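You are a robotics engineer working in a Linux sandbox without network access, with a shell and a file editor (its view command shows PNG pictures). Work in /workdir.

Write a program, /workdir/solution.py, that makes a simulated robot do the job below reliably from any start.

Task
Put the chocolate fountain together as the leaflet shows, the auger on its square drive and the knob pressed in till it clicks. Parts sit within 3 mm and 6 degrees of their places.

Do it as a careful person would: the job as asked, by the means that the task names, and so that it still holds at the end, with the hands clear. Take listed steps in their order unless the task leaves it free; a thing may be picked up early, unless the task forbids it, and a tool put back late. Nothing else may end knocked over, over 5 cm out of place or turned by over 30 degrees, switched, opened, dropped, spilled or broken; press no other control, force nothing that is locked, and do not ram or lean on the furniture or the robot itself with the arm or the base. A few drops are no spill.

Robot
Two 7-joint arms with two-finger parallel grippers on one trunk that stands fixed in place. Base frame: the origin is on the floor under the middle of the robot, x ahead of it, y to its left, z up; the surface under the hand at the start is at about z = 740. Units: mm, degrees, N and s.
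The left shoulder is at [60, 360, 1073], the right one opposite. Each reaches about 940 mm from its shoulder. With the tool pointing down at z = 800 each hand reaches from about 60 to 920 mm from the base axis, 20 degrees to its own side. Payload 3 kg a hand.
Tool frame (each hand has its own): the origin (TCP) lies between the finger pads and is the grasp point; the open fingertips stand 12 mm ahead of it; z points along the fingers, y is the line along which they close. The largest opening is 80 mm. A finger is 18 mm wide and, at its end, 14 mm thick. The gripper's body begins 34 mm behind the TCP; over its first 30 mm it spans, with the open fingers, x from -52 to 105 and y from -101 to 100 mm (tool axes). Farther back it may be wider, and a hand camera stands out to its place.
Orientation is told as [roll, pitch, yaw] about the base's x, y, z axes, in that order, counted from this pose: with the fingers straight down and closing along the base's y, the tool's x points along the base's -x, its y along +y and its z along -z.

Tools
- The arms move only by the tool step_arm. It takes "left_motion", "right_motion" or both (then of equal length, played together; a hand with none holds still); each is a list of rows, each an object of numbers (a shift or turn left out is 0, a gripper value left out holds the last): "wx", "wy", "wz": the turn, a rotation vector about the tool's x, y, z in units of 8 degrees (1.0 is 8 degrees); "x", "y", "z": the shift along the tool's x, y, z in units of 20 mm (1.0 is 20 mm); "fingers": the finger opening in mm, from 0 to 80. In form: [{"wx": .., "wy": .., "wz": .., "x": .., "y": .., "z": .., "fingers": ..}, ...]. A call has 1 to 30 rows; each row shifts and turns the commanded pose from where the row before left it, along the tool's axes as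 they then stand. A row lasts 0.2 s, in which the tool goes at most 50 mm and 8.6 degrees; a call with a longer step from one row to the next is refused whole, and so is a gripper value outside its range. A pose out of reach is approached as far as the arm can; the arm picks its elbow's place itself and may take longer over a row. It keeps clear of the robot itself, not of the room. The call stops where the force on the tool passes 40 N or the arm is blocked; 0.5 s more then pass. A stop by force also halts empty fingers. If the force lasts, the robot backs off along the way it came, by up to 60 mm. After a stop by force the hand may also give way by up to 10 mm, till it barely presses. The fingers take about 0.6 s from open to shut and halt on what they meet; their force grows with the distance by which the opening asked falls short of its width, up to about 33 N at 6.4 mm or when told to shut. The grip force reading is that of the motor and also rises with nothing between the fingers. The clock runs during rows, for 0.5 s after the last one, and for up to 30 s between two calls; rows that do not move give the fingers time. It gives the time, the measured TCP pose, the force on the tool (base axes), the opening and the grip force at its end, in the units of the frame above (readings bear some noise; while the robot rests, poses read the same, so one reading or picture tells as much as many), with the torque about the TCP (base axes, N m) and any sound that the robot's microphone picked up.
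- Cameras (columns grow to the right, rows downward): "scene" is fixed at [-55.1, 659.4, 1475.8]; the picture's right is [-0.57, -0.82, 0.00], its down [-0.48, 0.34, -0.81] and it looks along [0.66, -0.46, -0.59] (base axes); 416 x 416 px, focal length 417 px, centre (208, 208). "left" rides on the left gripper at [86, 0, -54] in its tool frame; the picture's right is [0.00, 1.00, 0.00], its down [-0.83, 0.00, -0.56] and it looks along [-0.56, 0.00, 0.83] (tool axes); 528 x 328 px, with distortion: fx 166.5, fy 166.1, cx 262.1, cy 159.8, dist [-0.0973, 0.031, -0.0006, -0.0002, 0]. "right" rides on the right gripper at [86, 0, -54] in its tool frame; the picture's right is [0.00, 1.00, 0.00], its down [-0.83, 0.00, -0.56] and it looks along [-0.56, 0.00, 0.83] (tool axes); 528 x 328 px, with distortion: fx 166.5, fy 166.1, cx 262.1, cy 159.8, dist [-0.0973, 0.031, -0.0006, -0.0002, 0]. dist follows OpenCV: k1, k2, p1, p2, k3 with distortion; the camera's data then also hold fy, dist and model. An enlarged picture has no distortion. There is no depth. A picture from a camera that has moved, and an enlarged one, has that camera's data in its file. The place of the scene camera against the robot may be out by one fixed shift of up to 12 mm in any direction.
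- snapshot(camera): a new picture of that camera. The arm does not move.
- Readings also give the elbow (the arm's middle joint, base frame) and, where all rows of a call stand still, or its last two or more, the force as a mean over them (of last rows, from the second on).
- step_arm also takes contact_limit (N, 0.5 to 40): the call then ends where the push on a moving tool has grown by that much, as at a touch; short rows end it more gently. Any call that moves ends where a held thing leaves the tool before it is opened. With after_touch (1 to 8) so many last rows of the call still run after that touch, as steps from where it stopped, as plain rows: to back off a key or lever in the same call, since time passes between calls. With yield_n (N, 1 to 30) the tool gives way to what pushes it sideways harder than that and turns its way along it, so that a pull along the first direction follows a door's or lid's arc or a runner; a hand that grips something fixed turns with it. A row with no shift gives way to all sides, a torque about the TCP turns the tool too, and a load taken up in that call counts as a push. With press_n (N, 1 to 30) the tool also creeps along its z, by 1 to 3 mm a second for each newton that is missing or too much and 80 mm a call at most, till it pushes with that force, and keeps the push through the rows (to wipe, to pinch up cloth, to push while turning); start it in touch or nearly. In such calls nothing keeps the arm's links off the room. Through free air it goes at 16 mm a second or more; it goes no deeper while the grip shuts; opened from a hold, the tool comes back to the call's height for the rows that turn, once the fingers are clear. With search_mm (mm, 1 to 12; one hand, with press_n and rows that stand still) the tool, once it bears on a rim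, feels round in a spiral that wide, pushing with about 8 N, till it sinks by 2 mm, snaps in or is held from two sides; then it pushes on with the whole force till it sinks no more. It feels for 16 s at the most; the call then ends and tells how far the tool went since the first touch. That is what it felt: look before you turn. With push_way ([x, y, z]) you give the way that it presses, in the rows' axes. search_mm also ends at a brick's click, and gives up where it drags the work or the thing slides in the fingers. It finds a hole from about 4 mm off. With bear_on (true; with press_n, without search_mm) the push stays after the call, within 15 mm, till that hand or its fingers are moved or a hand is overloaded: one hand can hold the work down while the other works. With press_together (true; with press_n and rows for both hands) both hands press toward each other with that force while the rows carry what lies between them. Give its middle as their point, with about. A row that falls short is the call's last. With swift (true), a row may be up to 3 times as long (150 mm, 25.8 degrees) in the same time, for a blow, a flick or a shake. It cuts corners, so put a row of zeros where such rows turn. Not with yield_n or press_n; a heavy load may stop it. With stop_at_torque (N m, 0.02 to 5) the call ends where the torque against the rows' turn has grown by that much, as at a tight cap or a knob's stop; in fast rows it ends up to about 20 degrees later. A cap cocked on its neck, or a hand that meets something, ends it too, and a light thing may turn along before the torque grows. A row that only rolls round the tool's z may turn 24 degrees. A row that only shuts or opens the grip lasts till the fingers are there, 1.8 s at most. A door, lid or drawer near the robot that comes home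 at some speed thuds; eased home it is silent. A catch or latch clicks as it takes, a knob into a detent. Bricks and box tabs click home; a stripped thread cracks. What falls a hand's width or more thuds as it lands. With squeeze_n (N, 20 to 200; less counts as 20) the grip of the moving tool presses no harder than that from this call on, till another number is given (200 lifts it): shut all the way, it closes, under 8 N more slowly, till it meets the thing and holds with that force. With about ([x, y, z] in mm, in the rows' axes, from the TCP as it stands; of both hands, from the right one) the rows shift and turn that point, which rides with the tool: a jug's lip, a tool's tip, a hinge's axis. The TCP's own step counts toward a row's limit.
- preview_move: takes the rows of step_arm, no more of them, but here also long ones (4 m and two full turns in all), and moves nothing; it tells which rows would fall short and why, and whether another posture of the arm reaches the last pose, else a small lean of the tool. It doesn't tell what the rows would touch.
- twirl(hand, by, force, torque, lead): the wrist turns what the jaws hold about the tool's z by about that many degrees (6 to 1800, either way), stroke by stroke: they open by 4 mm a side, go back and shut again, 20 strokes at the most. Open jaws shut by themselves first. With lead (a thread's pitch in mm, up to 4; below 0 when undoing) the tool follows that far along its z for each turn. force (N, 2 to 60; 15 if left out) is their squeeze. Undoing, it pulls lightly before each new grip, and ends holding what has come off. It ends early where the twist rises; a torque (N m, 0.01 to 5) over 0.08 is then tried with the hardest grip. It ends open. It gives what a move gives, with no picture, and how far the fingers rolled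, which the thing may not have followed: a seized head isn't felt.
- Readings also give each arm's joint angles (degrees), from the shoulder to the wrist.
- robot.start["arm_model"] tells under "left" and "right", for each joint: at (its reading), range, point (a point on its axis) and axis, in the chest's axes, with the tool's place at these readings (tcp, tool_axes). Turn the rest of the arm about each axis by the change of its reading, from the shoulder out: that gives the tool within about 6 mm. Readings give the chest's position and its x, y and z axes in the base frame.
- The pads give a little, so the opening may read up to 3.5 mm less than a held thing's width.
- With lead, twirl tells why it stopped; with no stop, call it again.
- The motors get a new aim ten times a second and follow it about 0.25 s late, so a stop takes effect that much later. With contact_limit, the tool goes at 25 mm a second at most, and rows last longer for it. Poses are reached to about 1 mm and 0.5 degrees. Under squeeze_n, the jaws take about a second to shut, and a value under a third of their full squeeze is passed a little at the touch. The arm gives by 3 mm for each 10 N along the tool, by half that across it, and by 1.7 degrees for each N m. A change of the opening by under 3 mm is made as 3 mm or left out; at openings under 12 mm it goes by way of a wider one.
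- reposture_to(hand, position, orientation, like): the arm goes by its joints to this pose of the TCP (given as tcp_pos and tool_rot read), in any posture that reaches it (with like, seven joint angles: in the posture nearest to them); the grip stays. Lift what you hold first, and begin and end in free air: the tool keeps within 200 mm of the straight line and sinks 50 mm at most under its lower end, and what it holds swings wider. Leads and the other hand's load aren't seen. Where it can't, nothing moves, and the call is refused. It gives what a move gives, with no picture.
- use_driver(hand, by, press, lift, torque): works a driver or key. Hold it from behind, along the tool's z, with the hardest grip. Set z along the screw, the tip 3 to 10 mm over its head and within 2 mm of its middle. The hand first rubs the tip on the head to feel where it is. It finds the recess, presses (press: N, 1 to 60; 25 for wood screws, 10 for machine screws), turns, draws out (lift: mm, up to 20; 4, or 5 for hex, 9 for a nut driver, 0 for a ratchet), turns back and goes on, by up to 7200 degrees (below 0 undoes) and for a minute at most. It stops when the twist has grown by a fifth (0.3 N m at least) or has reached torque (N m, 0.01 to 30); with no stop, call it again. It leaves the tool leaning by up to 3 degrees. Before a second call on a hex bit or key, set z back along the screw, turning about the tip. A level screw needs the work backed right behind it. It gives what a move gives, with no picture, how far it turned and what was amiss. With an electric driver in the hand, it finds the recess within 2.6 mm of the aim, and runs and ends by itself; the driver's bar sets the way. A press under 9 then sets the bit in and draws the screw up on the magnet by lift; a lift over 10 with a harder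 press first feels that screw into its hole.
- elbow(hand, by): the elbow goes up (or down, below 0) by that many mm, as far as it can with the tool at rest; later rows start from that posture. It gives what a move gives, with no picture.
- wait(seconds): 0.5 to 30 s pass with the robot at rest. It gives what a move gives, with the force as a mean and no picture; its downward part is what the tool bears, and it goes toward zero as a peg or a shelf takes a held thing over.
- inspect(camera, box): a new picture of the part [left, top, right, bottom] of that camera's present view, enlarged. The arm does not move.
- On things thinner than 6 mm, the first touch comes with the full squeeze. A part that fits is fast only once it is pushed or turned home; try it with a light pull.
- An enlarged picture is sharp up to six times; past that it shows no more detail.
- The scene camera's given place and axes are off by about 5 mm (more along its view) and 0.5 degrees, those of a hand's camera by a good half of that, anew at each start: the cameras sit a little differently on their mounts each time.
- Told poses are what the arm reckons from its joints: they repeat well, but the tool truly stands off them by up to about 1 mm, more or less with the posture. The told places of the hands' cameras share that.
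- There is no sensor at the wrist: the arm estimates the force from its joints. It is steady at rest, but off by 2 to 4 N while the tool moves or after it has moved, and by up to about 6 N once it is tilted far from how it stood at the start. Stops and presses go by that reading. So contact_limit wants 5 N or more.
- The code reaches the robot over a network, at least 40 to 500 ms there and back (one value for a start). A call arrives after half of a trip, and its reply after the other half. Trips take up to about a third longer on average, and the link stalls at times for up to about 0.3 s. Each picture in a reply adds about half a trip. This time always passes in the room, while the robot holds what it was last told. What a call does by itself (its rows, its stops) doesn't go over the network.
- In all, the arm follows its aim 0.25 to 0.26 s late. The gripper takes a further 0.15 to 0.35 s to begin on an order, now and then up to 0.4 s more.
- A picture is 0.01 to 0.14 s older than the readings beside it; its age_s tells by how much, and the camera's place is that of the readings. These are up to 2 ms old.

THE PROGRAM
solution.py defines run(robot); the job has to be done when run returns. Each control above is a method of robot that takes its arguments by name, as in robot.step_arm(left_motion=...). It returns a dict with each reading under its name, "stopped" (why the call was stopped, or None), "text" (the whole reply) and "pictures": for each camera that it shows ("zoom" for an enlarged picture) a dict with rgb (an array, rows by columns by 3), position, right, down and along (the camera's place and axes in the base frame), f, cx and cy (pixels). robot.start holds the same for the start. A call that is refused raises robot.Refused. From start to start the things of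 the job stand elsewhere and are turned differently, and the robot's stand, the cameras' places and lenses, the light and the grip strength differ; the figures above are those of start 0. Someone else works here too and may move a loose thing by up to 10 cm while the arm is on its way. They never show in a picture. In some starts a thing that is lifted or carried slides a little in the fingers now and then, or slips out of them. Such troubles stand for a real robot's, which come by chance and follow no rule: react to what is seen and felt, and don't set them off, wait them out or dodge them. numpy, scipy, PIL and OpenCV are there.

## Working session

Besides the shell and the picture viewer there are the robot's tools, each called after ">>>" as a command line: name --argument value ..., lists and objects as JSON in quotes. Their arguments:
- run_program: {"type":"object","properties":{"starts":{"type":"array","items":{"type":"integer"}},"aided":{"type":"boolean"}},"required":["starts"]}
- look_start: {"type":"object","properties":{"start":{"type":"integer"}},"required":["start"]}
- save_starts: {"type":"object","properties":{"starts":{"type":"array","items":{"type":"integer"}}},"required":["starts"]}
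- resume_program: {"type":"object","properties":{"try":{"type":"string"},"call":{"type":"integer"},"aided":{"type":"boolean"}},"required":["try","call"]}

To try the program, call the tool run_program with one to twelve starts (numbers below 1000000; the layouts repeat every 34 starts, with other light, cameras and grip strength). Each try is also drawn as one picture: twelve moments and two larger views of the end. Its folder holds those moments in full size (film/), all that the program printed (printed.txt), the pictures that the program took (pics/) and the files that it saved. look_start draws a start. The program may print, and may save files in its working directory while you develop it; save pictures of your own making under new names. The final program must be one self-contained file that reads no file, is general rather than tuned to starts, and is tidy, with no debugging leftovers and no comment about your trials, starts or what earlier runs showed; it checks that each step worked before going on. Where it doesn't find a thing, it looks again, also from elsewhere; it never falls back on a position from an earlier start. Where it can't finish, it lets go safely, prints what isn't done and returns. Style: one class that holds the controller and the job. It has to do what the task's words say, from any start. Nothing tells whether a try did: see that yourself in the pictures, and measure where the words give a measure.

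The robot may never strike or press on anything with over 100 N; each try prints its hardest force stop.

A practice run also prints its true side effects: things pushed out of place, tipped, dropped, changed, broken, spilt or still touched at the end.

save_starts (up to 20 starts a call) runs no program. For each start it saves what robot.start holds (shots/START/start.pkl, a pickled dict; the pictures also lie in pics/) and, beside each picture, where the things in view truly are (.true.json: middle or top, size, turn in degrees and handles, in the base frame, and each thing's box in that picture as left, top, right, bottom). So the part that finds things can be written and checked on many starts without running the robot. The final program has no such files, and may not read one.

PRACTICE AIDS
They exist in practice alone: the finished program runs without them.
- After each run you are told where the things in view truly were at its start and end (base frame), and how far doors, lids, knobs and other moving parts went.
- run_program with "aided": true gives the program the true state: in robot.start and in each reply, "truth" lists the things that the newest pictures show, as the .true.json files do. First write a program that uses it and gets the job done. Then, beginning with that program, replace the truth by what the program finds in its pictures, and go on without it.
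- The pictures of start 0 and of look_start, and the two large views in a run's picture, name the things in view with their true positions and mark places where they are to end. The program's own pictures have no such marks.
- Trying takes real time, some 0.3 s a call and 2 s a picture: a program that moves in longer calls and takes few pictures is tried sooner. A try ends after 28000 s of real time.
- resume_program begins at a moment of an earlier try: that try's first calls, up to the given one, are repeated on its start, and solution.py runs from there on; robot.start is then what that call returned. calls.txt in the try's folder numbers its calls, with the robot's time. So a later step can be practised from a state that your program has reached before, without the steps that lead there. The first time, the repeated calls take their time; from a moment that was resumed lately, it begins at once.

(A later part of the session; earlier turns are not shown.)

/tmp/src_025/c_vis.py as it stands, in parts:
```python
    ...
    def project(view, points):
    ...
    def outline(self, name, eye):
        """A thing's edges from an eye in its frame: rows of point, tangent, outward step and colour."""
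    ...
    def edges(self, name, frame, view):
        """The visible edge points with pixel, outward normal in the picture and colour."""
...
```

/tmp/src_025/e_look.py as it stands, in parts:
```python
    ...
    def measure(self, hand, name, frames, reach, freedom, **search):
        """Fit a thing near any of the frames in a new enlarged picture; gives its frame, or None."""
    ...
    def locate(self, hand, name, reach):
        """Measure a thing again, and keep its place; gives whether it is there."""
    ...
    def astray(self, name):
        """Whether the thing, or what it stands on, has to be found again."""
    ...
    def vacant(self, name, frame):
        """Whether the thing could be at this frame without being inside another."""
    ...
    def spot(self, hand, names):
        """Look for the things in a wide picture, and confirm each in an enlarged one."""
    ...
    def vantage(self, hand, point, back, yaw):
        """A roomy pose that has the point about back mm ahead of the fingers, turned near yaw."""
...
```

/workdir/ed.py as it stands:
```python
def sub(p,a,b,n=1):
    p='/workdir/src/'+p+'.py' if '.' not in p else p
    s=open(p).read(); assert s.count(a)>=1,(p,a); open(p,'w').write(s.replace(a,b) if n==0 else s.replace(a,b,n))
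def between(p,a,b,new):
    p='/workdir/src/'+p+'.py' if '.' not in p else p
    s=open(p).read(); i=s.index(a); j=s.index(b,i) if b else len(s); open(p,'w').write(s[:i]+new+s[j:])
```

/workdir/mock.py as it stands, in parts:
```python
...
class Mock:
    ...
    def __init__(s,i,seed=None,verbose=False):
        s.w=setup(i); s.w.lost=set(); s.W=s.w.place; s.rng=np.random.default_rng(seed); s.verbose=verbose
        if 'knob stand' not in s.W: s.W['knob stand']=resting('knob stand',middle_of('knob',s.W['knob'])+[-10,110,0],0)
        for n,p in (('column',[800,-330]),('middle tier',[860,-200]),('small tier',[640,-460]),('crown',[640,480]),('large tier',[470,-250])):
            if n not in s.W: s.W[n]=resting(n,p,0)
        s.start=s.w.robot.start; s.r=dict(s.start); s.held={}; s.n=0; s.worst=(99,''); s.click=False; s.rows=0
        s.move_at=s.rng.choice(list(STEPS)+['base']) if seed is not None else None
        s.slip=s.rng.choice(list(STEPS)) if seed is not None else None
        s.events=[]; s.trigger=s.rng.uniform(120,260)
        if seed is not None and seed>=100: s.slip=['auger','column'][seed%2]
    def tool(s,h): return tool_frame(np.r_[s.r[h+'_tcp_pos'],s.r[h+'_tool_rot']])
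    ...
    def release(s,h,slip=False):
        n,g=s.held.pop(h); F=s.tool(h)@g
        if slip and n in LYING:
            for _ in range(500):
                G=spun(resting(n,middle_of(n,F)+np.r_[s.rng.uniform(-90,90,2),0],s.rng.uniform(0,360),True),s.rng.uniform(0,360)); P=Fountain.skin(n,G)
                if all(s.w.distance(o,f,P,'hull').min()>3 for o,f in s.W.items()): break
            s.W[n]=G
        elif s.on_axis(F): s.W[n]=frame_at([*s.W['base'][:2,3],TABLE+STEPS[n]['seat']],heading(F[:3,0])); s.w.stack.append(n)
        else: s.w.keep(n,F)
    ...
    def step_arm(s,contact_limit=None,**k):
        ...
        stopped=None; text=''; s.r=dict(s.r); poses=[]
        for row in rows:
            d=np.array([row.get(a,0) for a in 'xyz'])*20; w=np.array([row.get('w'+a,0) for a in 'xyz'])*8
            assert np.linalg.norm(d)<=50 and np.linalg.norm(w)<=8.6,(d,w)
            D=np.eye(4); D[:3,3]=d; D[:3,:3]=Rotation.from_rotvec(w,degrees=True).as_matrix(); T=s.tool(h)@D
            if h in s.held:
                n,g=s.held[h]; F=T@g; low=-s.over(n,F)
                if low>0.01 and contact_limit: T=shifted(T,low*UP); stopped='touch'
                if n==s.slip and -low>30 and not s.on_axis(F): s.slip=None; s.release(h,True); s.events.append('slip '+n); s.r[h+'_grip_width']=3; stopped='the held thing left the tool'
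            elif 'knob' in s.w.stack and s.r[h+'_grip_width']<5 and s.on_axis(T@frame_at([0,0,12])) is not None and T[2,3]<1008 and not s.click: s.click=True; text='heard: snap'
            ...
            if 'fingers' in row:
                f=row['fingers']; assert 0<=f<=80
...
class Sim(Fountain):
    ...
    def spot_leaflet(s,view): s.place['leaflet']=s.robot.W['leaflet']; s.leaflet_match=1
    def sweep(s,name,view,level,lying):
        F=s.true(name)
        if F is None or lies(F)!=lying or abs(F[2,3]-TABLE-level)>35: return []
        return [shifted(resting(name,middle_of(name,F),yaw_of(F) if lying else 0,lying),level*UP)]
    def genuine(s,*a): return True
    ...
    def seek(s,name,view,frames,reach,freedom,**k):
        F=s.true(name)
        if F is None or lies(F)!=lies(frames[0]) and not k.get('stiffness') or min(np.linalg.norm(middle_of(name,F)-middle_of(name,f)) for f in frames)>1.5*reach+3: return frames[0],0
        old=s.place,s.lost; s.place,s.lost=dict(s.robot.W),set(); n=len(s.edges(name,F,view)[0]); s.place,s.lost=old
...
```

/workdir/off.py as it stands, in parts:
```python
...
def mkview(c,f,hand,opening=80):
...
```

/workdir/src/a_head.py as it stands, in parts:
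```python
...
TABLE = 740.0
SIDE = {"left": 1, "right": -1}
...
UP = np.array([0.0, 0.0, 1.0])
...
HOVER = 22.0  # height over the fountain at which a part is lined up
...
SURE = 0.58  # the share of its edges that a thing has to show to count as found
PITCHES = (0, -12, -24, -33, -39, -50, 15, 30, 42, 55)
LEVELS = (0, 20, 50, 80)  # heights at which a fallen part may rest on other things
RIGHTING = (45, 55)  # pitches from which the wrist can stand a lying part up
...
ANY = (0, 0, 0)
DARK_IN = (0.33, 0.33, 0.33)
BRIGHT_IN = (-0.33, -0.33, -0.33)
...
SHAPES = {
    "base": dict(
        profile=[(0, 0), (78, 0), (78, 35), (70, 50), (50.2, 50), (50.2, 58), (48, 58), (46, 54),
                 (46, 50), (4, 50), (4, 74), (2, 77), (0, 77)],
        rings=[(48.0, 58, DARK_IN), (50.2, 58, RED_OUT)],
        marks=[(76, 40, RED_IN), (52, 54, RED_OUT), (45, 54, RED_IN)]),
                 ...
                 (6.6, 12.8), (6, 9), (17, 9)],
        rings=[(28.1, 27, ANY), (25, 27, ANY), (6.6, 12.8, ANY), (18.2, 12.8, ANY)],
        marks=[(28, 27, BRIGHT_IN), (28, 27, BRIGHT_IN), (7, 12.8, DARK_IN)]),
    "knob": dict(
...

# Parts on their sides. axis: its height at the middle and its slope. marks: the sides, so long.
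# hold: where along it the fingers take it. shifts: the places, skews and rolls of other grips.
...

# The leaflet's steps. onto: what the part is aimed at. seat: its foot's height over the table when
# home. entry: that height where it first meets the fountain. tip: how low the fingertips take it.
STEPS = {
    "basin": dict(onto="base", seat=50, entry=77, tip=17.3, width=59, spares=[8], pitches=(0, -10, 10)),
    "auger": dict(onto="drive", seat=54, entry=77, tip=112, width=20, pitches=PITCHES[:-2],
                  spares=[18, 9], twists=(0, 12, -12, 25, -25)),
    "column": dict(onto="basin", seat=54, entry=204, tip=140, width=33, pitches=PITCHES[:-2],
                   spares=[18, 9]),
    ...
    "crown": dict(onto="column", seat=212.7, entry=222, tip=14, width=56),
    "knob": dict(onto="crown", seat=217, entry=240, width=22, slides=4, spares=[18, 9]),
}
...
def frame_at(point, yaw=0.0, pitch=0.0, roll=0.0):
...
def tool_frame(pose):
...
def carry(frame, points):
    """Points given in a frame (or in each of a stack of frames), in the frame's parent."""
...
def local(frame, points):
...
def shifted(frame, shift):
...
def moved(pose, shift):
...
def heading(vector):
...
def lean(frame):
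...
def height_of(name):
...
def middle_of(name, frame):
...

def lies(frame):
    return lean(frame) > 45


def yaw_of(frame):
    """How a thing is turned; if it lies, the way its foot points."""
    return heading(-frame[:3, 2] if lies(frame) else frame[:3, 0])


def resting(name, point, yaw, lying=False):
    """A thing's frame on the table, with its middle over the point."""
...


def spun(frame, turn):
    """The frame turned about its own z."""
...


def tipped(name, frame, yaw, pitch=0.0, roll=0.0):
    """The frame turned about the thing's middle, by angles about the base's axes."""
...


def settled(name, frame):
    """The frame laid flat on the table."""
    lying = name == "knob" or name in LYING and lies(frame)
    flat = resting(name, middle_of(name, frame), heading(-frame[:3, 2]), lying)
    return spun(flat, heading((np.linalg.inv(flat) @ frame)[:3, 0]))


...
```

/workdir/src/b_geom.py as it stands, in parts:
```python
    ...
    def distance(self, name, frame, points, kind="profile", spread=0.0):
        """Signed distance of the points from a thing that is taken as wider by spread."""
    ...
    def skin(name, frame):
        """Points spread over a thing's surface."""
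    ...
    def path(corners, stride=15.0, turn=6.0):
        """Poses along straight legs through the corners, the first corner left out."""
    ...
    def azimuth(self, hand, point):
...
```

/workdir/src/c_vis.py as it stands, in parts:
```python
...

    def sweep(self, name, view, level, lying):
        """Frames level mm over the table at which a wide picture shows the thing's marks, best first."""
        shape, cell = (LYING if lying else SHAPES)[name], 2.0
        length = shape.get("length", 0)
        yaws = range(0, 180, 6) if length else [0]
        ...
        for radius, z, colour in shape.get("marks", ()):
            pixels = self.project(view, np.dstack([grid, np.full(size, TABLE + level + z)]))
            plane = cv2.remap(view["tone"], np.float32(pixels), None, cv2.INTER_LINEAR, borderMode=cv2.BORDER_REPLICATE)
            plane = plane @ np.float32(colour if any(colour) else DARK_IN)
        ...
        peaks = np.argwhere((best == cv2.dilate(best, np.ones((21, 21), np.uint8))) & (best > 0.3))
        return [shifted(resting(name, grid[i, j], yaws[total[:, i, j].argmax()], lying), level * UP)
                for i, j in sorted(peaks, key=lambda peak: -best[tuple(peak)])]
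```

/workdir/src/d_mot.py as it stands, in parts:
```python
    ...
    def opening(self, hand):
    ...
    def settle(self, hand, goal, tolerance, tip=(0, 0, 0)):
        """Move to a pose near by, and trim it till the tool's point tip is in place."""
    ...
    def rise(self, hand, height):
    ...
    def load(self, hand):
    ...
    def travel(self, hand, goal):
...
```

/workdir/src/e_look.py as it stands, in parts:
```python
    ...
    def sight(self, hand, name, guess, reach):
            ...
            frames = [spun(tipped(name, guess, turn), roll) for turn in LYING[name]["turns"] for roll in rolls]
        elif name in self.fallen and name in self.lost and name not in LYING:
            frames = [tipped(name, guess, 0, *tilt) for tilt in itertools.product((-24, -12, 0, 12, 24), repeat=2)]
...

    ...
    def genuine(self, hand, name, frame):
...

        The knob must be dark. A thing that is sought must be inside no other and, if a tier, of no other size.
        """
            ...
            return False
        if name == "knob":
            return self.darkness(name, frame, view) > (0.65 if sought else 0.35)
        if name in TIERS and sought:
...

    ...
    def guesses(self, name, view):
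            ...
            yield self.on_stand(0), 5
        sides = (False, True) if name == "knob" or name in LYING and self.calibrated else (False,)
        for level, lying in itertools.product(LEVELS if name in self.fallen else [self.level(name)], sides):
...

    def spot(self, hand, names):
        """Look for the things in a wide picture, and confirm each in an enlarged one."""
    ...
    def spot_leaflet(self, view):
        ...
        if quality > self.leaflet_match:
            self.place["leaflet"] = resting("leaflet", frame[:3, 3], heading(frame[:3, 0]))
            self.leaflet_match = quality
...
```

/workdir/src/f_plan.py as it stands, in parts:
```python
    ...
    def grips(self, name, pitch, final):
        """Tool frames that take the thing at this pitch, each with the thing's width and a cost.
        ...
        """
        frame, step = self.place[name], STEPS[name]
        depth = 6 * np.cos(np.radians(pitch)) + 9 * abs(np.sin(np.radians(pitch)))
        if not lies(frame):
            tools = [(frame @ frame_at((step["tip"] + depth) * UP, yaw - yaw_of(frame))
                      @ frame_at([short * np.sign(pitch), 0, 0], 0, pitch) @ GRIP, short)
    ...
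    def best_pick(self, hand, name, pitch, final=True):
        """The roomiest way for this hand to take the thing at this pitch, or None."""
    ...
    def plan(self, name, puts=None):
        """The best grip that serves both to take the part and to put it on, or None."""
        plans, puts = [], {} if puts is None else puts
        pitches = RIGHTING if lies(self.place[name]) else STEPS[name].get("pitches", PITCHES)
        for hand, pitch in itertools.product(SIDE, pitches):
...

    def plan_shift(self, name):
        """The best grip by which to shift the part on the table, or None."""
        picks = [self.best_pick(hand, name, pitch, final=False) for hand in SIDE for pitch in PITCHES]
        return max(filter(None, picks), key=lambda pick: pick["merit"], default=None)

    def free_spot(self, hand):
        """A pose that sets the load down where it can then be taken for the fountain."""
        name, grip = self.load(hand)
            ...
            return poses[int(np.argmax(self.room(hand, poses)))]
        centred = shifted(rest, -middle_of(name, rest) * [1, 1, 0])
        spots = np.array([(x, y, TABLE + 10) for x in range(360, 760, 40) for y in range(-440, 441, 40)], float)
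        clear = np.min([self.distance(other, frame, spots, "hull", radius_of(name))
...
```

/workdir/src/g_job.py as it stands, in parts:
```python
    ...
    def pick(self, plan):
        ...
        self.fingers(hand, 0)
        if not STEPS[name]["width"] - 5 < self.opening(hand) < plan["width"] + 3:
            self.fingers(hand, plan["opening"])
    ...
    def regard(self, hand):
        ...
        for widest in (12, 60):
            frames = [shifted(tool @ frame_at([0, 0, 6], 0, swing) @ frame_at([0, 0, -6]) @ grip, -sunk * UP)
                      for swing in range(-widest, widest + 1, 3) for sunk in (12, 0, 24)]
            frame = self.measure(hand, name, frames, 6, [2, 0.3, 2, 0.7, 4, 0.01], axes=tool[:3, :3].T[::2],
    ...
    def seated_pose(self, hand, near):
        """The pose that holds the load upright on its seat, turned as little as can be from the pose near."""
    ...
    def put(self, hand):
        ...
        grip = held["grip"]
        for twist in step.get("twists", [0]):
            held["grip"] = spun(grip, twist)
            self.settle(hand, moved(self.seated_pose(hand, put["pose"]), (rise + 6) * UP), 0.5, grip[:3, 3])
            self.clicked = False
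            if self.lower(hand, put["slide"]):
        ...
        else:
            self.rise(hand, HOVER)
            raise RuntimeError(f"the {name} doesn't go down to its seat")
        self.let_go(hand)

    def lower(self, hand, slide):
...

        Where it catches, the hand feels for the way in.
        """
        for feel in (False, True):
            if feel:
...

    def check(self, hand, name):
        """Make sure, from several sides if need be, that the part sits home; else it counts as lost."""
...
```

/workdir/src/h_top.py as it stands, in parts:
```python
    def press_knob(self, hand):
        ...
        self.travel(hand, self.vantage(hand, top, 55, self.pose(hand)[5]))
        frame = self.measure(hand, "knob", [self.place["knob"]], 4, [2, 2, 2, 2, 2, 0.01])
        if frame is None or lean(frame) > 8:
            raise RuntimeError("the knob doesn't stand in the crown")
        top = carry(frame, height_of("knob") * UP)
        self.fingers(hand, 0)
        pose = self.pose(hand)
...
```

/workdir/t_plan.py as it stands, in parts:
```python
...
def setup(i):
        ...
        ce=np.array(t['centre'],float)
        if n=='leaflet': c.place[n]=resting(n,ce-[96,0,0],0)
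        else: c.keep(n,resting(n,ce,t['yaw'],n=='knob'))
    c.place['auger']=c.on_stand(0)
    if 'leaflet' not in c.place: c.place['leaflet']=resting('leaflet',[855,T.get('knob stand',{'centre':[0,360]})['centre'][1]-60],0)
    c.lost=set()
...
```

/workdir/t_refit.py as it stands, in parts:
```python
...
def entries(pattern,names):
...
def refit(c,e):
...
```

```bash
cd /workdir && python3 - <<'E'
from ed import *
between('a_head','# Parts on their sides.','# The leaflet\'s steps.','''# Parts on their sides. tilt: how far they lean. marks: their outline, or their sides, so long.
# hold: where along it the fingers take it. shifts: the places, skews and rolls of other grips.
ACROSS = [*range(-6, 7, 2), *range(174, 187, 2)]
LYING = {
    "knob": dict(tilt=90, marks=[(13, 11, DARK_IN)], blur=2.5, turns=range(0, 360, 6), hold=33,
                 shifts=((16, 23, 30), range(-180, 180, 15), (0, -8, 8))),
    "auger": dict(tilt=90, marks=[(9, 10, BRIGHT_IN)], blur=2.5, length=130, turns=ACROSS, hold=122,
                  shifts=((10, 40, 70, 100, 128), (0, 180), (0, -8, 8))),
    "column": dict(tilt=94.6, marks=[(22, 23, ANY)], blur=3, length=150, turns=ACROSS, hold=149,
                   shifts=((15, 45, 75, 112, 149), (0, 180), (0, -8, 8))),
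    "crown": dict(tilt=67, marks=[(25, 24, BRIGHT_IN)], blur=3, turns=range(0, 360, 10), hold=23,
                  shifts=((23,), (0, 180), (0, -8, 8))),
}
UPSET_CROWN = dict(tip=16, width=40)  # how the fingers take the crown when it is upside down

''')
sub('a_head','''def lies(frame):
    return lean(frame) > 45
''','''def lies(frame):
    return 45 < lean(frame) <= 135


def upset(frame):
    return lean(frame) > 135
''')
between('a_head','def resting(','def spun(','''def tilts_of(name):
    """The leans at which a thing can rest on the table."""
    return [0] * (name != "knob") + ([LYING[name]["tilt"]] if name in LYING else []) + [180] * (name == "crown")


def resting(name, point, yaw, tilt=0):
    """A thing's frame on the table, with its middle over the point."""
    frame = frame_at([point[0], point[1], 0], yaw, -tilt) @ frame_at(-height_of(name) / 2 * UP)
    lowest = carry(frame, [(-radius, 0, z) for radius, z in SHAPES[name]["profile"]])[:, 2].min()
    return shifted(frame, (TABLE - lowest) * UP)


''')
between('a_head','    lying = name == "knob" or name in LYING and lies(frame)','    return spun(flat','''    tilt = min(tilts_of(name), key=lambda rest: abs(rest - lean(frame)))
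    flat = resting(name, middle_of(name, frame), heading(-frame[:3, 2]), tilt)
''')
sub('a_head','''        rings=[(28.1, 27, ANY), (25, 27, ANY), (6.6, 12.8, ANY), (18.2, 12.8, ANY)],
''','''        rings=[(28.1, 27, ANY), (25, 27, ANY), (6.6, 12.8, ANY), (18.2, 12.8, ANY), (20, 0, ANY), (17, 0, ANY),
               (6, 9, ANY)],
''')
sub('c_vis','''    def sweep(self, name, view, level, lying):
        """Frames level mm over the table at which a wide picture shows the thing's marks, best first."""
        shape, cell = (LYING if lying else SHAPES)[name], 2.0
''','''    def sweep(self, name, view, level, tilt):
        """Frames level mm over the table at which a wide picture shows the thing's marks, best first."""
        shape, cell = (LYING if 0 < tilt < 180 else SHAPES)[name], 2.0
''')
sub('c_vis','''            pixels = self.project(view, np.dstack([grid, np.full(size, TABLE + level + z)]))
''','''            height = TABLE + level + (height_of(name) - z if tilt == 180 else z)
            pixels = self.project(view, np.dstack([grid, np.full(size, height)]))
''')
sub('c_vis','yaws[total[:, i, j].argmax()], lying), level','yaws[total[:, i, j].argmax()], tilt), level')
sub('e_look','''name in self.lost and name not in LYING:''','''name in self.lost and name not in ("auger", "column"):''')
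between('e_look','        sides = (False, True) if name','    def spot(','''        tilts = tilts_of(name)[:None if self.calibrated else 1]
        for level, tilt in itertools.product(LEVELS if name in self.fallen else [self.level(name)], tilts):
            frames = [frame for frame in self.sweep(name, view, level, tilt)
                      if abs(frame[1, 3] - view["frame"][1, 3]) < 290 and self.vacant(name, frame)]
            for frame in frames[:4 if tilt and not level else 2]:
                yield frame, 35 if tilt and "length" in LYING[name] else 16

''')
sub('e_look','self.place["leaflet"] = resting("leaflet", frame[:3, 3], heading(frame[:3, 0]))','self.place["leaflet"] = frame_at([*frame[:2, 3], TABLE], yaw_of(frame))')
between('e_look','        The knob must be dark. A thing','        if name == "knob":\n            return self.darkness','''        The knob must be dark. A thing that is sought must be in fair sight, inside no other and,
        if a tier, of no other size.
        """
        view, sought = self.proof[name], self.astray(name)
        if lies(frame) and name not in LYING:
            return False
        if sought and hand in self.calibrated and name not in self.stack:
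            seen = len(self.edges(name, frame, view)[0]) / len(self.outline(name, local(frame, view["frame"][:3, 3])))
            gaps = [self.distance(other, at, self.skin(name, frame)).min()
                    for other, at in self.place.items() if not self.astray(other)]
            if seen < 0.3 or min(gaps, default=0) < -5:
                return False
''')
sub('t_plan.py',"c.place[n]=resting(n,ce-[96,0,0],0)","c.place[n]=frame_at([ce[0]-96,ce[1],TABLE])")
sub('t_plan.py',"resting(n,ce,t['yaw'],n=='knob')","resting(n,ce,t['yaw'],90*(n=='knob'))")
sub('t_plan.py',"resting('leaflet',[855,T.get('knob stand',{'centre':[0,360]})['centre'][1]-60],0)","frame_at([855,T.get('knob stand',{'centre':[0,360]})['centre'][1]-60,TABLE])")
E
grep -n "resting(\|\"axis\"" src/*.py; python3 - <<'E'
import sys; sys.path.insert(0,'/workdir')
from off import *
for n in LYING:
    for t in tilts_of(n):
        F=resting(n,[500,0],30,t); print(n,t,middle_of(n,F),lean(F).round(1),yaw_of(F).round(), np.abs(settled(n,F)-F).max().round(4))
E
```

```text
src/a_head.py:232:def resting(name, point, yaw, tilt=0):
src/a_head.py:253:    flat = resting(name, middle_of(name, frame), heading(-frame[:3, 2]), tilt)
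src/c_vis.py:256:        return [shifted(resting(name, grid[i, j], yaws[total[:, i, j].argmax()], tilt), level * UP)
knob 90 [500.   0. 751.] 90.0 30.0 0.0
auger 0 [500.   0. 815.] 0.0 30.0 0.0
auger 90 [500.   0. 750.] 90.0 30.0 0.0
column 0 [500.   0. 824.] 0.0 30.0 0.0
column 94.6 [500.     0.   763.25] 94.6 30.0 0.0
crown 0 [500.    0.  753.5] 0.0 30.0 0.0
crown 67 [500.     0.   763.72] 67.0 30.0 0.0
crown 180 [500.    0.  753.5] 180.0 -150.0 0.0
```

```bash
cd /workdir && python3 - <<'E'
from ed import *
sub('f_plan','''        frame, step = self.place[name], STEPS[name]
        depth =''','''        frame, step = self.place[name], STEPS[name]
        if upset(frame):
            frame, step = frame @ frame_at(height_of(name) * UP, 0, 180), UPSET_CROWN
        depth =''')
sub('f_plan','''    def plan_shift(self, name):
        """The best grip by which to shift the part on the table, or None."""
        picks = [self.best_pick(hand, name, pitch, final=False) for hand in SIDE for pitch in PITCHES]
''','''    def plan_shift(self, name):
        """The best grip by which to shift the part on the table, or to tip it over if it is upside down."""
        pitches = RIGHTING if upset(self.place[name]) else PITCHES
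        picks = [self.best_pick(hand, name, pitch, final=False) for hand in SIDE for pitch in pitches]
''')
sub('f_plan','''        plans, puts = [], {} if puts is None else puts
        pitches = RIGHTING if lies''','''        if upset(self.place[name]):
            return None
        plans, puts = [], {} if puts is None else puts
        pitches = RIGHTING if lies''')
sub('f_plan','''        centred = shifted(rest, -middle_of(name, rest) * [1, 1, 0])
''','''        if upset(rest):
            rest = tool_frame([0, 0, 0, 0, -30, 0]) @ grip
            rest = shifted(rest, (TABLE - self.skin(name, rest)[:, 2].min()) * UP)
        centred = shifted(rest, -middle_of(name, rest) * [1, 1, 0])
''')
sub('f_plan','''"""A pose that sets the load down where it can then be taken for the fountain."""''','''"""A pose that sets the load down where it can then be taken for the fountain; if upset, on its side."""''')
sub('g_job','''if not STEPS[name]["width"] - 5 < self.opening(hand)''','''if not min(STEPS[name]["width"], plan["width"]) - 5 < self.opening(hand)''')

# knob
sub('a_head','''                  spares=[18, 9], twists=(0, 12, -12, 25, -25)),''','''                  spares=[18, 9], twists=(0, 12, -12, 25, -25)),''')
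sub('a_head','''entry=240, width=22, slides=4, spares=[18, 9]),''','''entry=240, width=22, slides=2, spares=[18, 9], swings=(0, 5, -5, 10, -10)),''')
sub('a_head','''def tipped(name''','''def swung(grip, swing):
    """A held thing's frame in the tool's, turned about the line between the pads."""
    return frame_at([0, 0, 6], 0, swing) @ frame_at([0, 0, -6]) @ grip


def tipped(name''')
sub('g_job','''shifted(tool @ frame_at([0, 0, 6], 0, swing) @ frame_at([0, 0, -6]) @ grip, -sunk * UP)
                      for swing''','''shifted(tool @ swung(grip, swing), -sunk * UP)
                      for swing''')
sub('g_job','''        for twist in step.get("twists", [0]):
            held["grip"] = spun(grip, twist)
            self.settle(hand, moved(self.seated_pose(hand, put["pose"]), (rise + 6) * UP), 0.5, grip[:3, 3])
''','''        for twist, swing in itertools.product(step.get("twists", [0]), step.get("swings", [0])):
            held["grip"] = spun(swung(grip, swing), twist)
            self.settle(hand, moved(self.seated_pose(hand, put["pose"]), (rise + 6) * UP), 0.5, held["grip"][:3, 3])
''')
sub('g_job','''        else:
            self.rise(hand, HOVER)
            raise RuntimeError(f"the {name} doesn't go down''','''        else:
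            held["grip"] = grip
            self.rise(hand, HOVER)
            raise RuntimeError(f"the {name} doesn't go down''')
sub('g_job','''        Where it catches, the hand feels for the way in.
        """
        for feel in (False, True):''','''        Where it catches, the hand feels for the way in, but not with the knob, which would swing aside.
        """
        for feel in [False] if self.held[hand]["name"] == "knob" else [False, True]:''')
between('g_job','    def check(self, hand, name):',None,'''    def check(self, hand, name, loose=1):
        """Make sure, from several sides if need be, that the part sits home, and give its frame.

        loose widens the bounds. A part that isn't seen there counts as lost.
        """
        top = carry(self.place[name], height_of(name) * UP)
        for turn in (None, -50, 50, -110):
            if turn:
                self.travel(hand, self.vantage(hand, top, 70, self.azimuth(hand, top) + turn * SIDE[hand]))
                self.locate(hand, "basin", 7)
            frame = self.measure(hand, name, [self.place[name]], 4, [2, 2, 2, 2, 2, 0.01])
            if frame is None or name == "knob" and self.proof[name]["quality"] < SURE:
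                continue
            if np.linalg.norm((frame - self.place[name])[:3, 3]) < 3.5 * loose and lean(frame) < 4 * loose:
                return frame
        self.stack.remove(name)
        self.fallen.add(name)
        self.lost.add(name)
        raise RuntimeError(f"the {name} isn't seen to sit home")

''')
sub('h_top','''        frame = self.measure(hand, "knob", [self.place["knob"]], 4, [2, 2, 2, 2, 2, 0.01])
        if frame is None or lean(frame) > 8:
            raise RuntimeError("the knob doesn't stand in the crown")
        top = carry(frame, height_of("knob") * UP)
''','''        top = carry(self.check(hand, "knob", loose=2), height_of("knob") * UP)
''')
E
tail -5 src/g_job.py; head -12 src/h_top.py
cat > t_cr.py <<'E'
from t_refit import *
c=ctl(0)
# 1: upright / held fits with the new rings
out=[]
for d,e in entries('runs/025*',['crown']):
    if np.linalg.norm(middle_of('crown',e['F'])-e['truth']['centre'])<6 and e['q']>.5:
        v,F,q=refit(c,e); out.append((e['q'],q,np.linalg.norm((middle_of('crown',F)-e['truth']['centre'])),np.linalg.norm((middle_of('crown',e['F'])-e['truth']['centre'])),bool(e['held']),F[2,3]>900))
out=np.array(out); print(len(out),out.mean(0),out.min(0),out.max(0))
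E
OMP_NUM_THREADS=1 python3 t_cr.py
```

```text
        self.stack.remove(name)
        self.fallen.add(name)
        self.lost.add(name)
        raise RuntimeError(f"the {name} isn't seen to sit home")


    def press_knob(self, hand):
        """Press on the knob with shut fingers, harder step by step, till it clicks."""
        top = carry(self.place["knob"], height_of("knob") * UP)
        self.travel(hand, self.vantage(hand, top, 55, self.pose(hand)[5]))
        top = carry(self.check(hand, "knob", loose=2), height_of("knob") * UP)
        self.fingers(hand, 0)
        pose = self.pose(hand)
        touch = frame_at(top, pose[5], pose[4]) @ DOWN @ frame_at([8 * np.sign(pose[4].round(-1)), 0, -12])
        touch = self.pose_for(hand, touch)
        self.settle(hand, moved(touch, 8 * UP), 0.7)
        most = self.reading[hand + "_ft_force"][2] + 33
74 [0.9  0.86 1.45 1.41 0.38 0.36] [0.72 0.72 0.4  0.23 0.   0.  ] [0.99 0.95 4.75 4.67 1.   1.  ]
```

```bash
cd /workdir && python3 - <<'E'
s=open('src/g_job.py').read(); open('src/g_job.py','w').write(s.rstrip('\n')+'\n')
E
cat > t_cr2.py <<'E'
from t_refit import *
c=ctl(0)
for d,n0,true in (('runs/025_start73',250,None),('runs/022_start19',256,None)):
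    L=pickle.load(open(d+'/log.pkl','rb')); S=L['state']; t=L['truth']['crown']; print(d,t['centre'],t['tilt'],t['yaw'])
    c.trim=S['trim']; c.place=dict(S['place']); c.stack=S['stack']; c.lost={'crown'}; c.fallen={'crown'}; c.calibrated=set(SIDE)
    for f in sorted(glob.glob(d+'/pics/*.png')):
        b=os.path.basename(f); k=int(b.split('_')[0]); h=b[:-4].split('_')[1]
        if k<n0 or h not in SIDE: continue
        J=json.load(open(f[:-4]+'.json')) if os.path.exists(f[:-4]+'.json') else None
        if not J or 'dist' not in J: continue
        v=mkview(c,f,h); px=c.project(v,np.array(t['centre'],float))
        if not(5<px[0]<523 and 5<px[1]<323): continue
        out=[]
        for tilt in (0,67,180):
            fr=[F for F in c.sweep('crown',v,0,tilt) if abs(F[1,3]-v['frame'][1,3])<290 and c.vacant('crown',F)]
            e=[np.linalg.norm((middle_of('crown',F)-t['centre'])[:2]) for F in fr]
            out.append(f"{tilt}: rank {np.argmin(e)}/{len(e)} err {min(e):.0f}" if e else f'{tilt}: none')
        print(b,px.round(),'dy %.0f'%(t['centre'][1]-v['frame'][1,3]),' | '.join(out))
E
OMP_NUM_THREADS=1 python3 t_cr2.py
```

```text
runs/025_start73 [845.0, -87.0, 764.0] 67 -127.0
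293_right.png [249.  37.] dy 60 0: none | 67: rank 0/1 err 7 | 180: rank 0/1 err 16
301_left.png [196. 216.] dy -184 0: rank 5/9 err 175 | 67: rank 6/13 err 173 | 180: rank 2/7 err 218
306_right.png [296. 215.] dy 92 0: rank 1/7 err 8 | 67: rank 1/7 err 5 | 180: rank 0/4 err 24
312_right.png [385. 214.] dy 353 0: rank 3/7 err 527 | 67: rank 10/12 err 98 | 180: rank 5/7 err 540
321_left.png [110. 213.] dy -445 0: rank 0/1 err 331 | 67: rank 1/9 err 176 | 180: rank 0/1 err 273
330_right.png [343. 153.] dy 223 0: rank 1/4 err 365 | 67: rank 2/7 err 7 | 180: rank 3/4 err 34
336_left.png [151. 153.] dy -314 0: rank 5/8 err 242 | 67: rank 0/16 err 176 | 180: rank 7/8 err 294
343_right.png [332. 245.] dy 225 0: rank 0/2 err 11 | 67: rank 0/3 err 11 | 180: rank 0/1 err 36
350_left.png [163. 243.] dy -315 0: rank 1/2 err 180 | 67: rank 11/12 err 68 | 180: rank 3/4 err 124
357_right.png [260. 152.] dy -6 0: rank 8/10 err 281 | 67: rank 9/16 err 7 | 180: rank 4/11 err 18
360_left.png [230. 154.] dy -85 0: rank 11/14 err 15 | 67: rank 1/19 err 5 | 180: rank 7/12 err 17
362_right.png [411. 161.] dy 453 0: rank 1/3 err 512 | 67: rank 3/9 err 505 | 180: rank 1/2 err 516
373_left.png [ 84. 162.] dy -545 0: rank 0/2 err 316 | 67: rank 4/7 err 279 | 180: none
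383_right.png [253. 281.] dy -26 0: rank 4/5 err 20 | 67: rank 2/9 err 13 | 180: rank 0/9 err 37
391_left.png [370.  92.] dy -185 0: rank 2/8 err 13 | 67: rank 1/17 err 7 | 180: rank 3/11 err 26
401_right.png [ 78. 207.] dy 74 0: rank 6/7 err 12 | 67: rank 1/6 err 12 | 180: rank 1/4 err 42
409_left.png [161. 191.] dy -263 0: rank 2/7 err 10 | 67: rank 2/18 err 14 | 180: rank 2/8 err 71
413_right.png [267. 192.] dy 13 0: rank 6/7 err 260 | 67: rank 7/10 err 9 | 180: rank 8/11 err 19
418_left.png [ 70. 190.] dy -524 0: rank 0/2 err 315 | 67: rank 5/8 err 279 | 180: none
428_right.png [366. 190.] dy 273 0: rank 0/2 err 24 | 67: rank 0/5 err 11 | 180: none
runs/022_start19 [712.0, 157.0, 753.0] 180 129.0
295_left.png [241. 161.] dy -75 0: rank 0/5 err 4 | 67: rank 0/13 err 5 | 180: rank 0/6 err 4
298_right.png [380. 158.] dy 294 0: rank 0/6 err 12 | 67: rank 0/12 err 17 | 180: rank 2/3 err 160
301_left.png [270. 157.] dy 20 0: rank 0/8 err 4 | 67: rank 0/15 err 8 | 180: rank 0/6 err 4
304_right.png [478. 159.] dy 553 0: rank 1/4 err 783 | 67: rank 4/5 err 379 | 180: rank 1/2 err 804
308_left.png [161. 158.] dy -240 0: rank 0/2 err 13 | 67: rank 0/10 err 13 | 180: rank 0/2 err 6
311_left.png [212.  87.] dy -110 0: rank 0/10 err 3 | 67: rank 0/11 err 4 | 180: rank 0/11 err 4
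314_right.png [443.  92.] dy 424 0: rank 0/1 err 435 | 67: rank 1/3 err 323 | 180: rank 0/4 err 269
317_right.png [410. 197.] dy 425 0: none | 67: rank 0/2 err 202 | 180: none
319_left.png [220. 199.] dy -111 0: rank 0/7 err 12 | 67: rank 0/9 err 13 | 180: rank 0/6 err 5
323_left.png [315.  86.] dy 120 0: rank 0/1 err 4 | 67: rank 0/9 err 6 | 180: rank 0/2 err 2
327_right.png [349.  89.] dy 193 0: rank 0/6 err 9 | 67: rank 0/11 err 10 | 180: rank 0/2 err 3
330_left.png [119. 102.] dy -340 0: none | 67: rank 3/5 err 162 | 180: none
337_right.png [325. 231.] dy 174 0: rank 0/8 err 53 | 67: rank 12/14 err 47 | 180: rank 3/10 err 43
340_left.png [314. 230.] dy 140 0: rank 0/7 err 13 | 67: rank 0/15 err 15 | 180: rank 0/13 err 4
343_left.png [314. 230.] dy 140 0: rank 0/9 err 13 | 67: rank 0/14 err 15 | 180: rank 0/15 err 4
346_right.png [380. 158.] dy 293 0: rank 0/6 err 13 | 67: rank 0/11 err 17 | 180: rank 1/3 err 161
350_left.png [269. 158.] dy 20 0: rank 0/8 err 3 | 67: rank 0/17 err 8 | 180: rank 0/5 err 3
353_left.png [163. 157.] dy -240 0: rank 0/2 err 12 | 67: rank 0/9 err 12 | 180: rank 0/1 err 4
356_right.png [479. 159.] dy 554 0: rank 2/3 err 379 | 67: rank 3/4 err 379 | 180: rank 1/2 err 805
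361_right.png [444.  91.] dy 423 0: rank 0/1 err 430 | 67: rank 1/2 err 319 | 180: rank 0/1 err 282
363_left.png [212.  85.] dy -110 0: rank 0/7 err 3 | 67: rank 0/13 err 3 | 180: rank 0/6 err 4
366_left.png [219. 199.] dy -111 0: rank 0/7 err 14 | 67: rank 0/9 err 15 | 180: rank 0/5 err 5
370_right.png [411. 197.] dy 424 0: none | 67: rank 0/2 err 203 | 180: none
372_left.png [316.  86.] dy 121 0: rank 0/2 err 5 | 67: rank 0/9 err 7 | 180: rank 0/3 err 1
376_right.png [347.  90.] dy 194 0: rank 0/4 err 10 | 67: rank 0/10 err 10 | 180: rank 0/2 err 3
379_left.png [120. 102.] dy -341 0: none | 67: rank 3/5 err 161 | 180: none
386_right.png [326. 231.] dy 173 0: rank 8/9 err 50 | 67: rank 9/13 err 48 | 180: rank 3/10 err 42
389_left.png [314. 231.] dy 140 0: rank 0/6 err 13 | 67: rank 0/13 err 16 | 180: rank 0/15 err 4
393_left.png [314. 231.] dy 140 0: rank 0/7 err 14 | 67: rank 0/13 err 16 | 180: rank 0/11 err 4
397_right.png [380. 157.] dy 294 0: rank 0/6 err 14 | 67: rank 0/10 err 16 | 180: rank 2/3 err 160
401_left.png [269. 157.] dy 19 0: rank 0/8 err 4 | 67: rank 0/17 err 10 | 180: rank 0/8 err 4
404_left.png [162. 158.] dy -240 0: rank 0/2 err 14 | 67: rank 0/9 err 13 | 180: rank 0/2 err 5
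407_right.png [479. 158.] dy 554 0: rank 2/4 err 379 | 67: rank 3/5 err 381 | 180: rank 1/2 err 805
411_right.png [442.  92.] dy 424 0: rank 0/1 err 432 | 67: rank 1/3 err 309 | 180: rank 0/1 err 272
414_left.png [212.  85.] dy -110 0: rank 0/8 err 3 | 67: rank 0/11 err 4 | 180: rank 0/6 err 4
417_right.png [412. 199.] dy 423 0: none | 67: rank 0/2 err 200 | 180: none
419_left.png [219. 199.] dy -111 0: rank 0/5 err 14 | 67: rank 0/10 err 13 | 180: rank 0/5 err 5
423_left.png [316.  86.] dy 120 0: rank 0/2 err 4 | 67: rank 0/10 err 6 | 180: rank 0/2 err 0
427_right.png [347.  88.] dy 194 0: rank 0/4 err 10 | 67: rank 0/10 err 8 | 180: rank 0/2 err 3
430_left.png [119. 102.] dy -340 0: none | 67: rank 3/4 err 161 | 180: none
436_right.png [326. 231.] dy 173 0: rank 6/10 err 51 | 67: rank 5/11 err 47 | 180: rank 1/9 err 42
440_left.png [314. 230.] dy 140 0: rank 0/8 err 14 | 67: rank 0/15 err 15 | 180: rank 0/12 err 6
443_left.png [314. 230.] dy 140 0: rank 0/7 err 16 | 67: rank 0/14 err 15 | 180: rank 0/11 err 6
446_right.png [381. 158.] dy 295 0: rank 0/5 err 13 | 67: rank 0/11 err 14 | 180: rank 3/7 err 64
450_left.png [270. 158.] dy 19 0: rank 0/9 err 4 | 67: rank 0/17 err 7 | 180: rank 0/7 err 4
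453_right.png [478. 158.] dy 554 0: rank 1/2 err 785 | 67: rank 3/4 err 380 | 180: rank 1/2 err 805
457_left.png [162. 157.] dy -240 0: rank 0/2 err 12 | 67: rank 0/8 err 13 | 180: rank 0/1 err 4
460_left.png [212.  85.] dy -109 0: rank 0/6 err 2 | 67: rank 0/13 err 4 | 180: rank 0/5 err 3
463_right.png [444.  91.] dy 423 0: rank 0/1 err 429 | 67: rank 1/2 err 317 | 180: rank 0/2 err 267
465_left.png [219. 199.] dy -111 0: rank 0/4 err 13 | 67: rank 0/9 err 13 | 180: rank 0/6 err 5
469_right.png [410. 198.] dy 426 0: rank 0/1 err 675 | 67: rank 2/3 err 176 | 180: none
472_left.png [316.  86.] dy 120 0: rank 0/2 err 5 | 67: rank 0/9 err 6 | 180: rank 0/2 err 3
476_right.png [348.  88.] dy 194 0: rank 0/5 err 10 | 67: rank 0/12 err 8 | 180: rank 0/2 err 2
479_left.png [119. 102.] dy -341 0: none | 67: rank 3/5 err 161 | 180: none
485_left.png [313. 231.] dy 141 0: rank 0/10 err 14 | 67: rank 0/14 err 14 | 180: rank 0/13 err 6
490_right.png [326. 232.] dy 175 0: rank 2/7 err 52 | 67: rank 8/12 err 48 | 180: rank 1/9 err 43
492_right.png [326. 232.] dy 176 0: rank 2/8 err 50 | 67: rank 8/14 err 48 | 180: rank 2/10 err 43
494_left.png [269. 158.] dy 19 0: rank 0/6 err 4 | 67: rank 0/16 err 10 | 180: rank 0/7 err 2
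499_right.png [379. 159.] dy 294 0: rank 0/6 err 13 | 67: rank 0/10 err 17 | 180: rank 5/6 err 64
502_left.png [162. 158.] dy -240 0: rank 0/3 err 13 | 67: rank 0/10 err 12 | 180: rank 0/2 err 4
506_right.png [477. 159.] dy 555 0: rank 1/2 err 783 | 67: rank 4/5 err 378 | 180: rank 1/2 err 803
510_right.png [447.  89.] dy 423 0: rank 0/1 err 428 | 67: rank 0/1 err 435 | 180: rank 0/1 err 274
512_left.png [212.  86.] dy -110 0: rank 0/8 err 3 | 67: rank 0/15 err 5 | 180: rank 0/9 err 4
515_right.png [411. 198.] dy 426 0: none | 67: rank 0/2 err 201 | 180: rank 0/1 err 225
517_left.png [220. 200.] dy -108 0: rank 0/4 err 13 | 67: rank 0/9 err 10 | 180: rank 0/5 err 5
521_right.png [348.  88.] dy 193 0: rank 0/6 err 11 | 67: rank 0/10 err 7 | 180: rank 0/2 err 4
525_left.png [316.  85.] dy 119 0: rank 0/2 err 6 | 67: rank 0/6 err 6 | 180: rank 0/3 err 2
533_left.png [120. 102.] dy -340 0: none | 67: rank 3/5 err 161 | 180: none
535_right.png [325. 231.] dy 175 0: rank 1/7 err 53 | 67: rank 10/12 err 46 | 180: rank 3/9 err 41
538_left.png [314. 232.] dy 140 0: rank 0/7 err 12 | 67: rank 0/15 err 14 | 180: rank 0/13 err 6
542_left.png [313. 231.] dy 140 0: rank 0/8 err 14 | 67: rank 0/15 err 14 | 180: rank 0/13 err 6
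546_right.png [381. 159.] dy 294 0: rank 0/5 err 13 | 67: rank 0/11 err 16 | 180: rank 3/7 err 67
550_left.png [270. 157.] dy 20 0: rank 0/9 err 4 | 67: rank 0/18 err 6 | 180: rank 0/7 err 4
553_right.png [479. 158.] dy 554 0: rank 2/4 err 764 | 67: rank 4/5 err 354 | 180: rank 1/2 err 808
557_left.png [163. 158.] dy -241 0: rank 0/2 err 13 | 67: rank 0/9 err 12 | 180: rank 0/1 err 4
560_left.png [211.  84.] dy -110 0: rank 0/8 err 3 | 67: rank 0/10 err 4 | 180: rank 0/4 err 4
563_right.png [442.  92.] dy 424 0: rank 0/1 err 434 | 67: rank 1/3 err 324 | 180: rank 1/5 err 280
565_left.png [220. 200.] dy -111 0: rank 0/6 err 13 | 67: rank 1/10 err 15 | 180: rank 0/6 err 5
570_right.png [411. 197.] dy 425 0: rank 0/1 err 675 | 67: rank 0/2 err 203 | 180: none
572_left.png [316.  86.] dy 120 0: rank 0/2 err 5 | 67: rank 0/8 err 6 | 180: rank 0/2 err 2
576_right.png [349.  89.] dy 194 0: rank 0/5 err 10 | 67: rank 0/11 err 12 | 180: rank 0/2 err 2
579_left.png [120. 102.] dy -341 0: none | 67: rank 3/5 err 161 | 180: none
585_left.png [314. 231.] dy 140 0: rank 0/6 err 13 | 67: rank 0/12 err 16 | 180: rank 0/14 err 4
590_right.png [326. 231.] dy 174 0: rank 1/7 err 53 | 67: rank 10/11 err 48 | 180: rank 3/7 err 41
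592_right.png [326. 231.] dy 174 0: rank 5/8 err 50 | 67: rank 8/13 err 48 | 180: rank 2/8 err 41
594_left.png [269. 156.] dy 20 0: rank 0/8 err 4 | 67: rank 0/17 err 6 | 180: rank 0/8 err 4
598_right.png [380. 159.] dy 293 0: rank 0/6 err 17 | 67: rank 0/12 err 17 | 180: rank 6/7 err 65
602_left.png [163. 157.] dy -240 0: rank 0/2 err 12 | 67: rank 0/9 err 12 | 180: rank 0/1 err 6
605_right.png [478. 158.] dy 554 0: rank 2/4 err 378 | 67: rank 3/4 err 380 | 180: rank 1/2 err 805
609_right.png [443.  91.] dy 423 0: rank 0/1 err 432 | 67: rank 1/3 err 308 | 180: rank 0/2 err 264
611_left.png [211.  86.] dy -110 0: rank 0/8 err 3 | 67: rank 0/14 err 4 | 180: rank 0/7 err 3
614_right.png [411. 198.] dy 425 0: none | 67: rank 0/2 err 200 | 180: none
616_left.png [220. 200.] dy -110 0: rank 0/4 err 13 | 67: rank 0/9 err 10 | 180: rank 0/5 err 5
620_right.png [348.  89.] dy 194 0: rank 0/4 err 11 | 67: rank 0/10 err 9 | 180: rank 0/2 err 3
624_left.png [316.  85.] dy 120 0: rank 0/2 err 4 | 67: rank 0/9 err 6 | 180: rank 0/2 err 2
631_left.png [119. 103.] dy -341 0: none | 67: rank 2/4 err 161 | 180: none
633_right.png [326. 231.] dy 173 0: rank 1/7 err 54 | 67: rank 8/13 err 47 | 180: rank 1/7 err 42
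637_left.png [315. 231.] dy 139 0: rank 0/8 err 14 | 67: rank 0/16 err 16 | 180: rank 0/13 err 4
641_left.png [315. 231.] dy 139 0: rank 0/8 err 14 | 67: rank 0/16 err 16 | 180: rank 0/14 err 4
645_right.png [379. 159.] dy 294 0: rank 0/7 err 13 | 67: rank 0/11 err 16 | 180: rank 2/4 err 152
649_left.png [269. 158.] dy 19 0: rank 0/8 err 4 | 67: rank 0/16 err 8 | 180: rank 0/9 err 2
652_left.png [163. 158.] dy -240 0: rank 0/2 err 13 | 67: rank 0/10 err 12 | 180: rank 0/2 err 4
655_right.png [479. 159.] dy 553 0: rank 2/3 err 377 | 67: rank 4/5 err 378 | 180: rank 1/2 err 807
659_right.png [441.  92.] dy 424 0: rank 0/1 err 432 | 67: rank 1/3 err 329 | 180: none
661_left.png [211.  85.] dy -110 0: rank 0/6 err 3 | 67: rank 0/12 err 4 | 180: rank 0/7 err 3
665_right.png [411. 197.] dy 424 0: rank 0/1 err 675 | 67: rank 0/2 err 202 | 180: none
667_left.png [220. 200.] dy -112 0: rank 0/3 err 14 | 67: rank 0/11 err 13 | 180: rank 0/6 err 5
671_left.png [316.  85.] dy 121 0: rank 0/2 err 5 | 67: rank 0/7 err 7 | 180: rank 0/3 err 2
675_right.png [348.  89.] dy 193 0: rank 0/6 err 10 | 67: rank 0/11 err 9 | 180: rank 0/2 err 3
679_left.png [120. 103.] dy -341 0: none | 67: rank 3/4 err 161 | 180: none
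685_left.png [314. 231.] dy 140 0: rank 0/6 err 13 | 67: rank 0/14 err 15 | 180: rank 0/12 err 4
690_right.png [325. 231.] dy 174 0: rank 1/7 err 51 | 67: rank 8/13 err 47 | 180: rank 1/8 err 42
692_right.png [325. 231.] dy 174 0: rank 1/8 err 51 | 67: rank 10/13 err 48 | 180: rank 1/9 err 42
694_left.png [270. 156.] dy 20 0: rank 0/7 err 4 | 67: rank 0/16 err 4 | 180: rank 0/8 err 4
698_right.png [380. 159.] dy 294 0: rank 0/6 err 14 | 67: rank 0/13 err 17 | 180: rank 7/8 err 65
701_left.png [162. 158.] dy -241 0: rank 0/2 err 14 | 67: rank 0/11 err 12 | 180: rank 0/1 err 5
704_right.png [480. 159.] dy 555 0: rank 2/3 err 378 | 67: rank 3/4 err 380 | 180: rank 1/2 err 806
708_right.png [441.  91.] dy 425 0: rank 0/1 err 436 | 67: rank 1/3 err 328 | 180: rank 0/1 err 282
710_left.png [211.  85.] dy -110 0: rank 0/5 err 3 | 67: rank 0/12 err 4 | 180: rank 0/7 err 3
713_right.png [412. 198.] dy 423 0: none | 67: rank 0/2 err 203 | 180: none
715_left.png [219. 198.] dy -111 0: rank 0/6 err 13 | 67: rank 0/10 err 13 | 180: rank 0/7 err 5
720_left.png [316.  86.] dy 121 0: rank 0/2 err 5 | 67: rank 0/10 err 5 | 180: rank 0/3 err 2
724_right.png [348.  88.] dy 194 0: rank 0/6 err 10 | 67: rank 0/10 err 6 | 180: rank 0/2 err 4
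727_left.png [120. 102.] dy -341 0: none | 67: rank 3/5 err 161 | 180: none
733_right.png [325. 231.] dy 173 0: rank 3/7 err 54 | 67: rank 13/14 err 48 | 180: rank 3/7 err 42
736_left.png [314. 231.] dy 139 0: rank 0/9 err 14 | 67: rank 0/14 err 16 | 180: rank 0/14 err 4
```

```bash
cd /workdir && python3 - <<'E'
from ed import *
sub('mock.py',"""    def sweep(s,name,view,level,lying):
        F=s.true(name)
        if F is None or lies(F)!=lying or abs(F[2,3]-TABLE-level)>35: return []
        return [shifted(resting(name,middle_of(name,F),yaw_of(F) if lying else 0,lying),level*UP)]""","""    def sweep(s,name,view,level,tilt):
        F=s.true(name)
        if F is None or abs(lean(F)-tilt)>20 or abs(F[2,3]-TABLE-level)>35: return []
        return [shifted(resting(name,middle_of(name,F),yaw_of(F) if lies(F) else 0,tilt),level*UP)]""")
sub('mock.py',"s.rng.uniform(0,360),True),","s.rng.uniform(0,360),s.rng.choice(tilts_of(n)[n!='knob':])),")
sub('mock.py',"if seed is not None and seed>=100: s.slip=['auger','column'][seed%2]","if seed is not None and seed>=100: s.slip=['auger','column'][seed%2] if seed<200 else 'crown'")
sub('mock.py',"s.events.append('slip '+n);","s.events.append('slip %s %.0f'%(n,lean(s.W[n])));")
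sub('mock.py',"resting('knob stand',middle_of","resting('knob stand',middle_of")
sub('mock.py',"if F is None or lies(F)!=lies(frames[0]) and","if F is None or (lies(F),upset(F))!=(lies(frames[0]),upset(frames[0])) and")
E
OMP_NUM_THREADS=1 python3 mock.py "[(i,200+i) for i in range(8)]"
```

```text
0/200 FAIL calls 136 rows 1003 gap (7.7, 125) 26s ['moved basin', 'slip crown 67'] the basin isn't where it was; the crown slipped out of the fingers; no place to set the crown down; the crown can't be put on as it is held; Not done: crown, knob not in place.
1/201 FAIL calls 197 rows 1437 gap (15.0, 60) 27s ['moved column', 'slip crown 180'] the column isn't where it was; the crown slipped out of the fingers; the fingers missed the crown; Not done: crown, knob not in place.
2/202 OK  calls 171 rows 1208 gap (21.6, 131) 31s ['moved auger stand', 'slip crown 67'] the auger stand isn't where it was; the crown slipped out of the fingers
3/203 OK  calls 195 rows 1366 gap (19.2, 167) 38s ['moved column', 'slip crown 67'] the fingers missed the column; the column isn't where it was; the crown slipped out of the fingers
4/204 OK  calls 174 rows 1258 gap (21.2, 134) 34s ['moved crown', 'slip crown 67'] the crown isn't where it was; the crown slipped out of the fingers
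5/205 FAIL calls 220 rows 1610 gap (9.5, 219) 27s ['moved middle tier', 'slip crown 180'] the middle tier isn't where it was; the crown slipped out of the fingers; the fingers missed the crown; Not done: crown, knob not in place.
6/206 OK  calls 184 rows 1340 gap (17.9, 84) 33s ['moved middle tier', 'slip crown 67'] the middle tier isn't where it was; the crown slipped out of the fingers
7/207 OK  calls 173 rows 1229 gap (13.4, 124) 38s ['moved basin', 'slip crown 67'] the basin isn't where it was; the crown slipped out of the fingers
```

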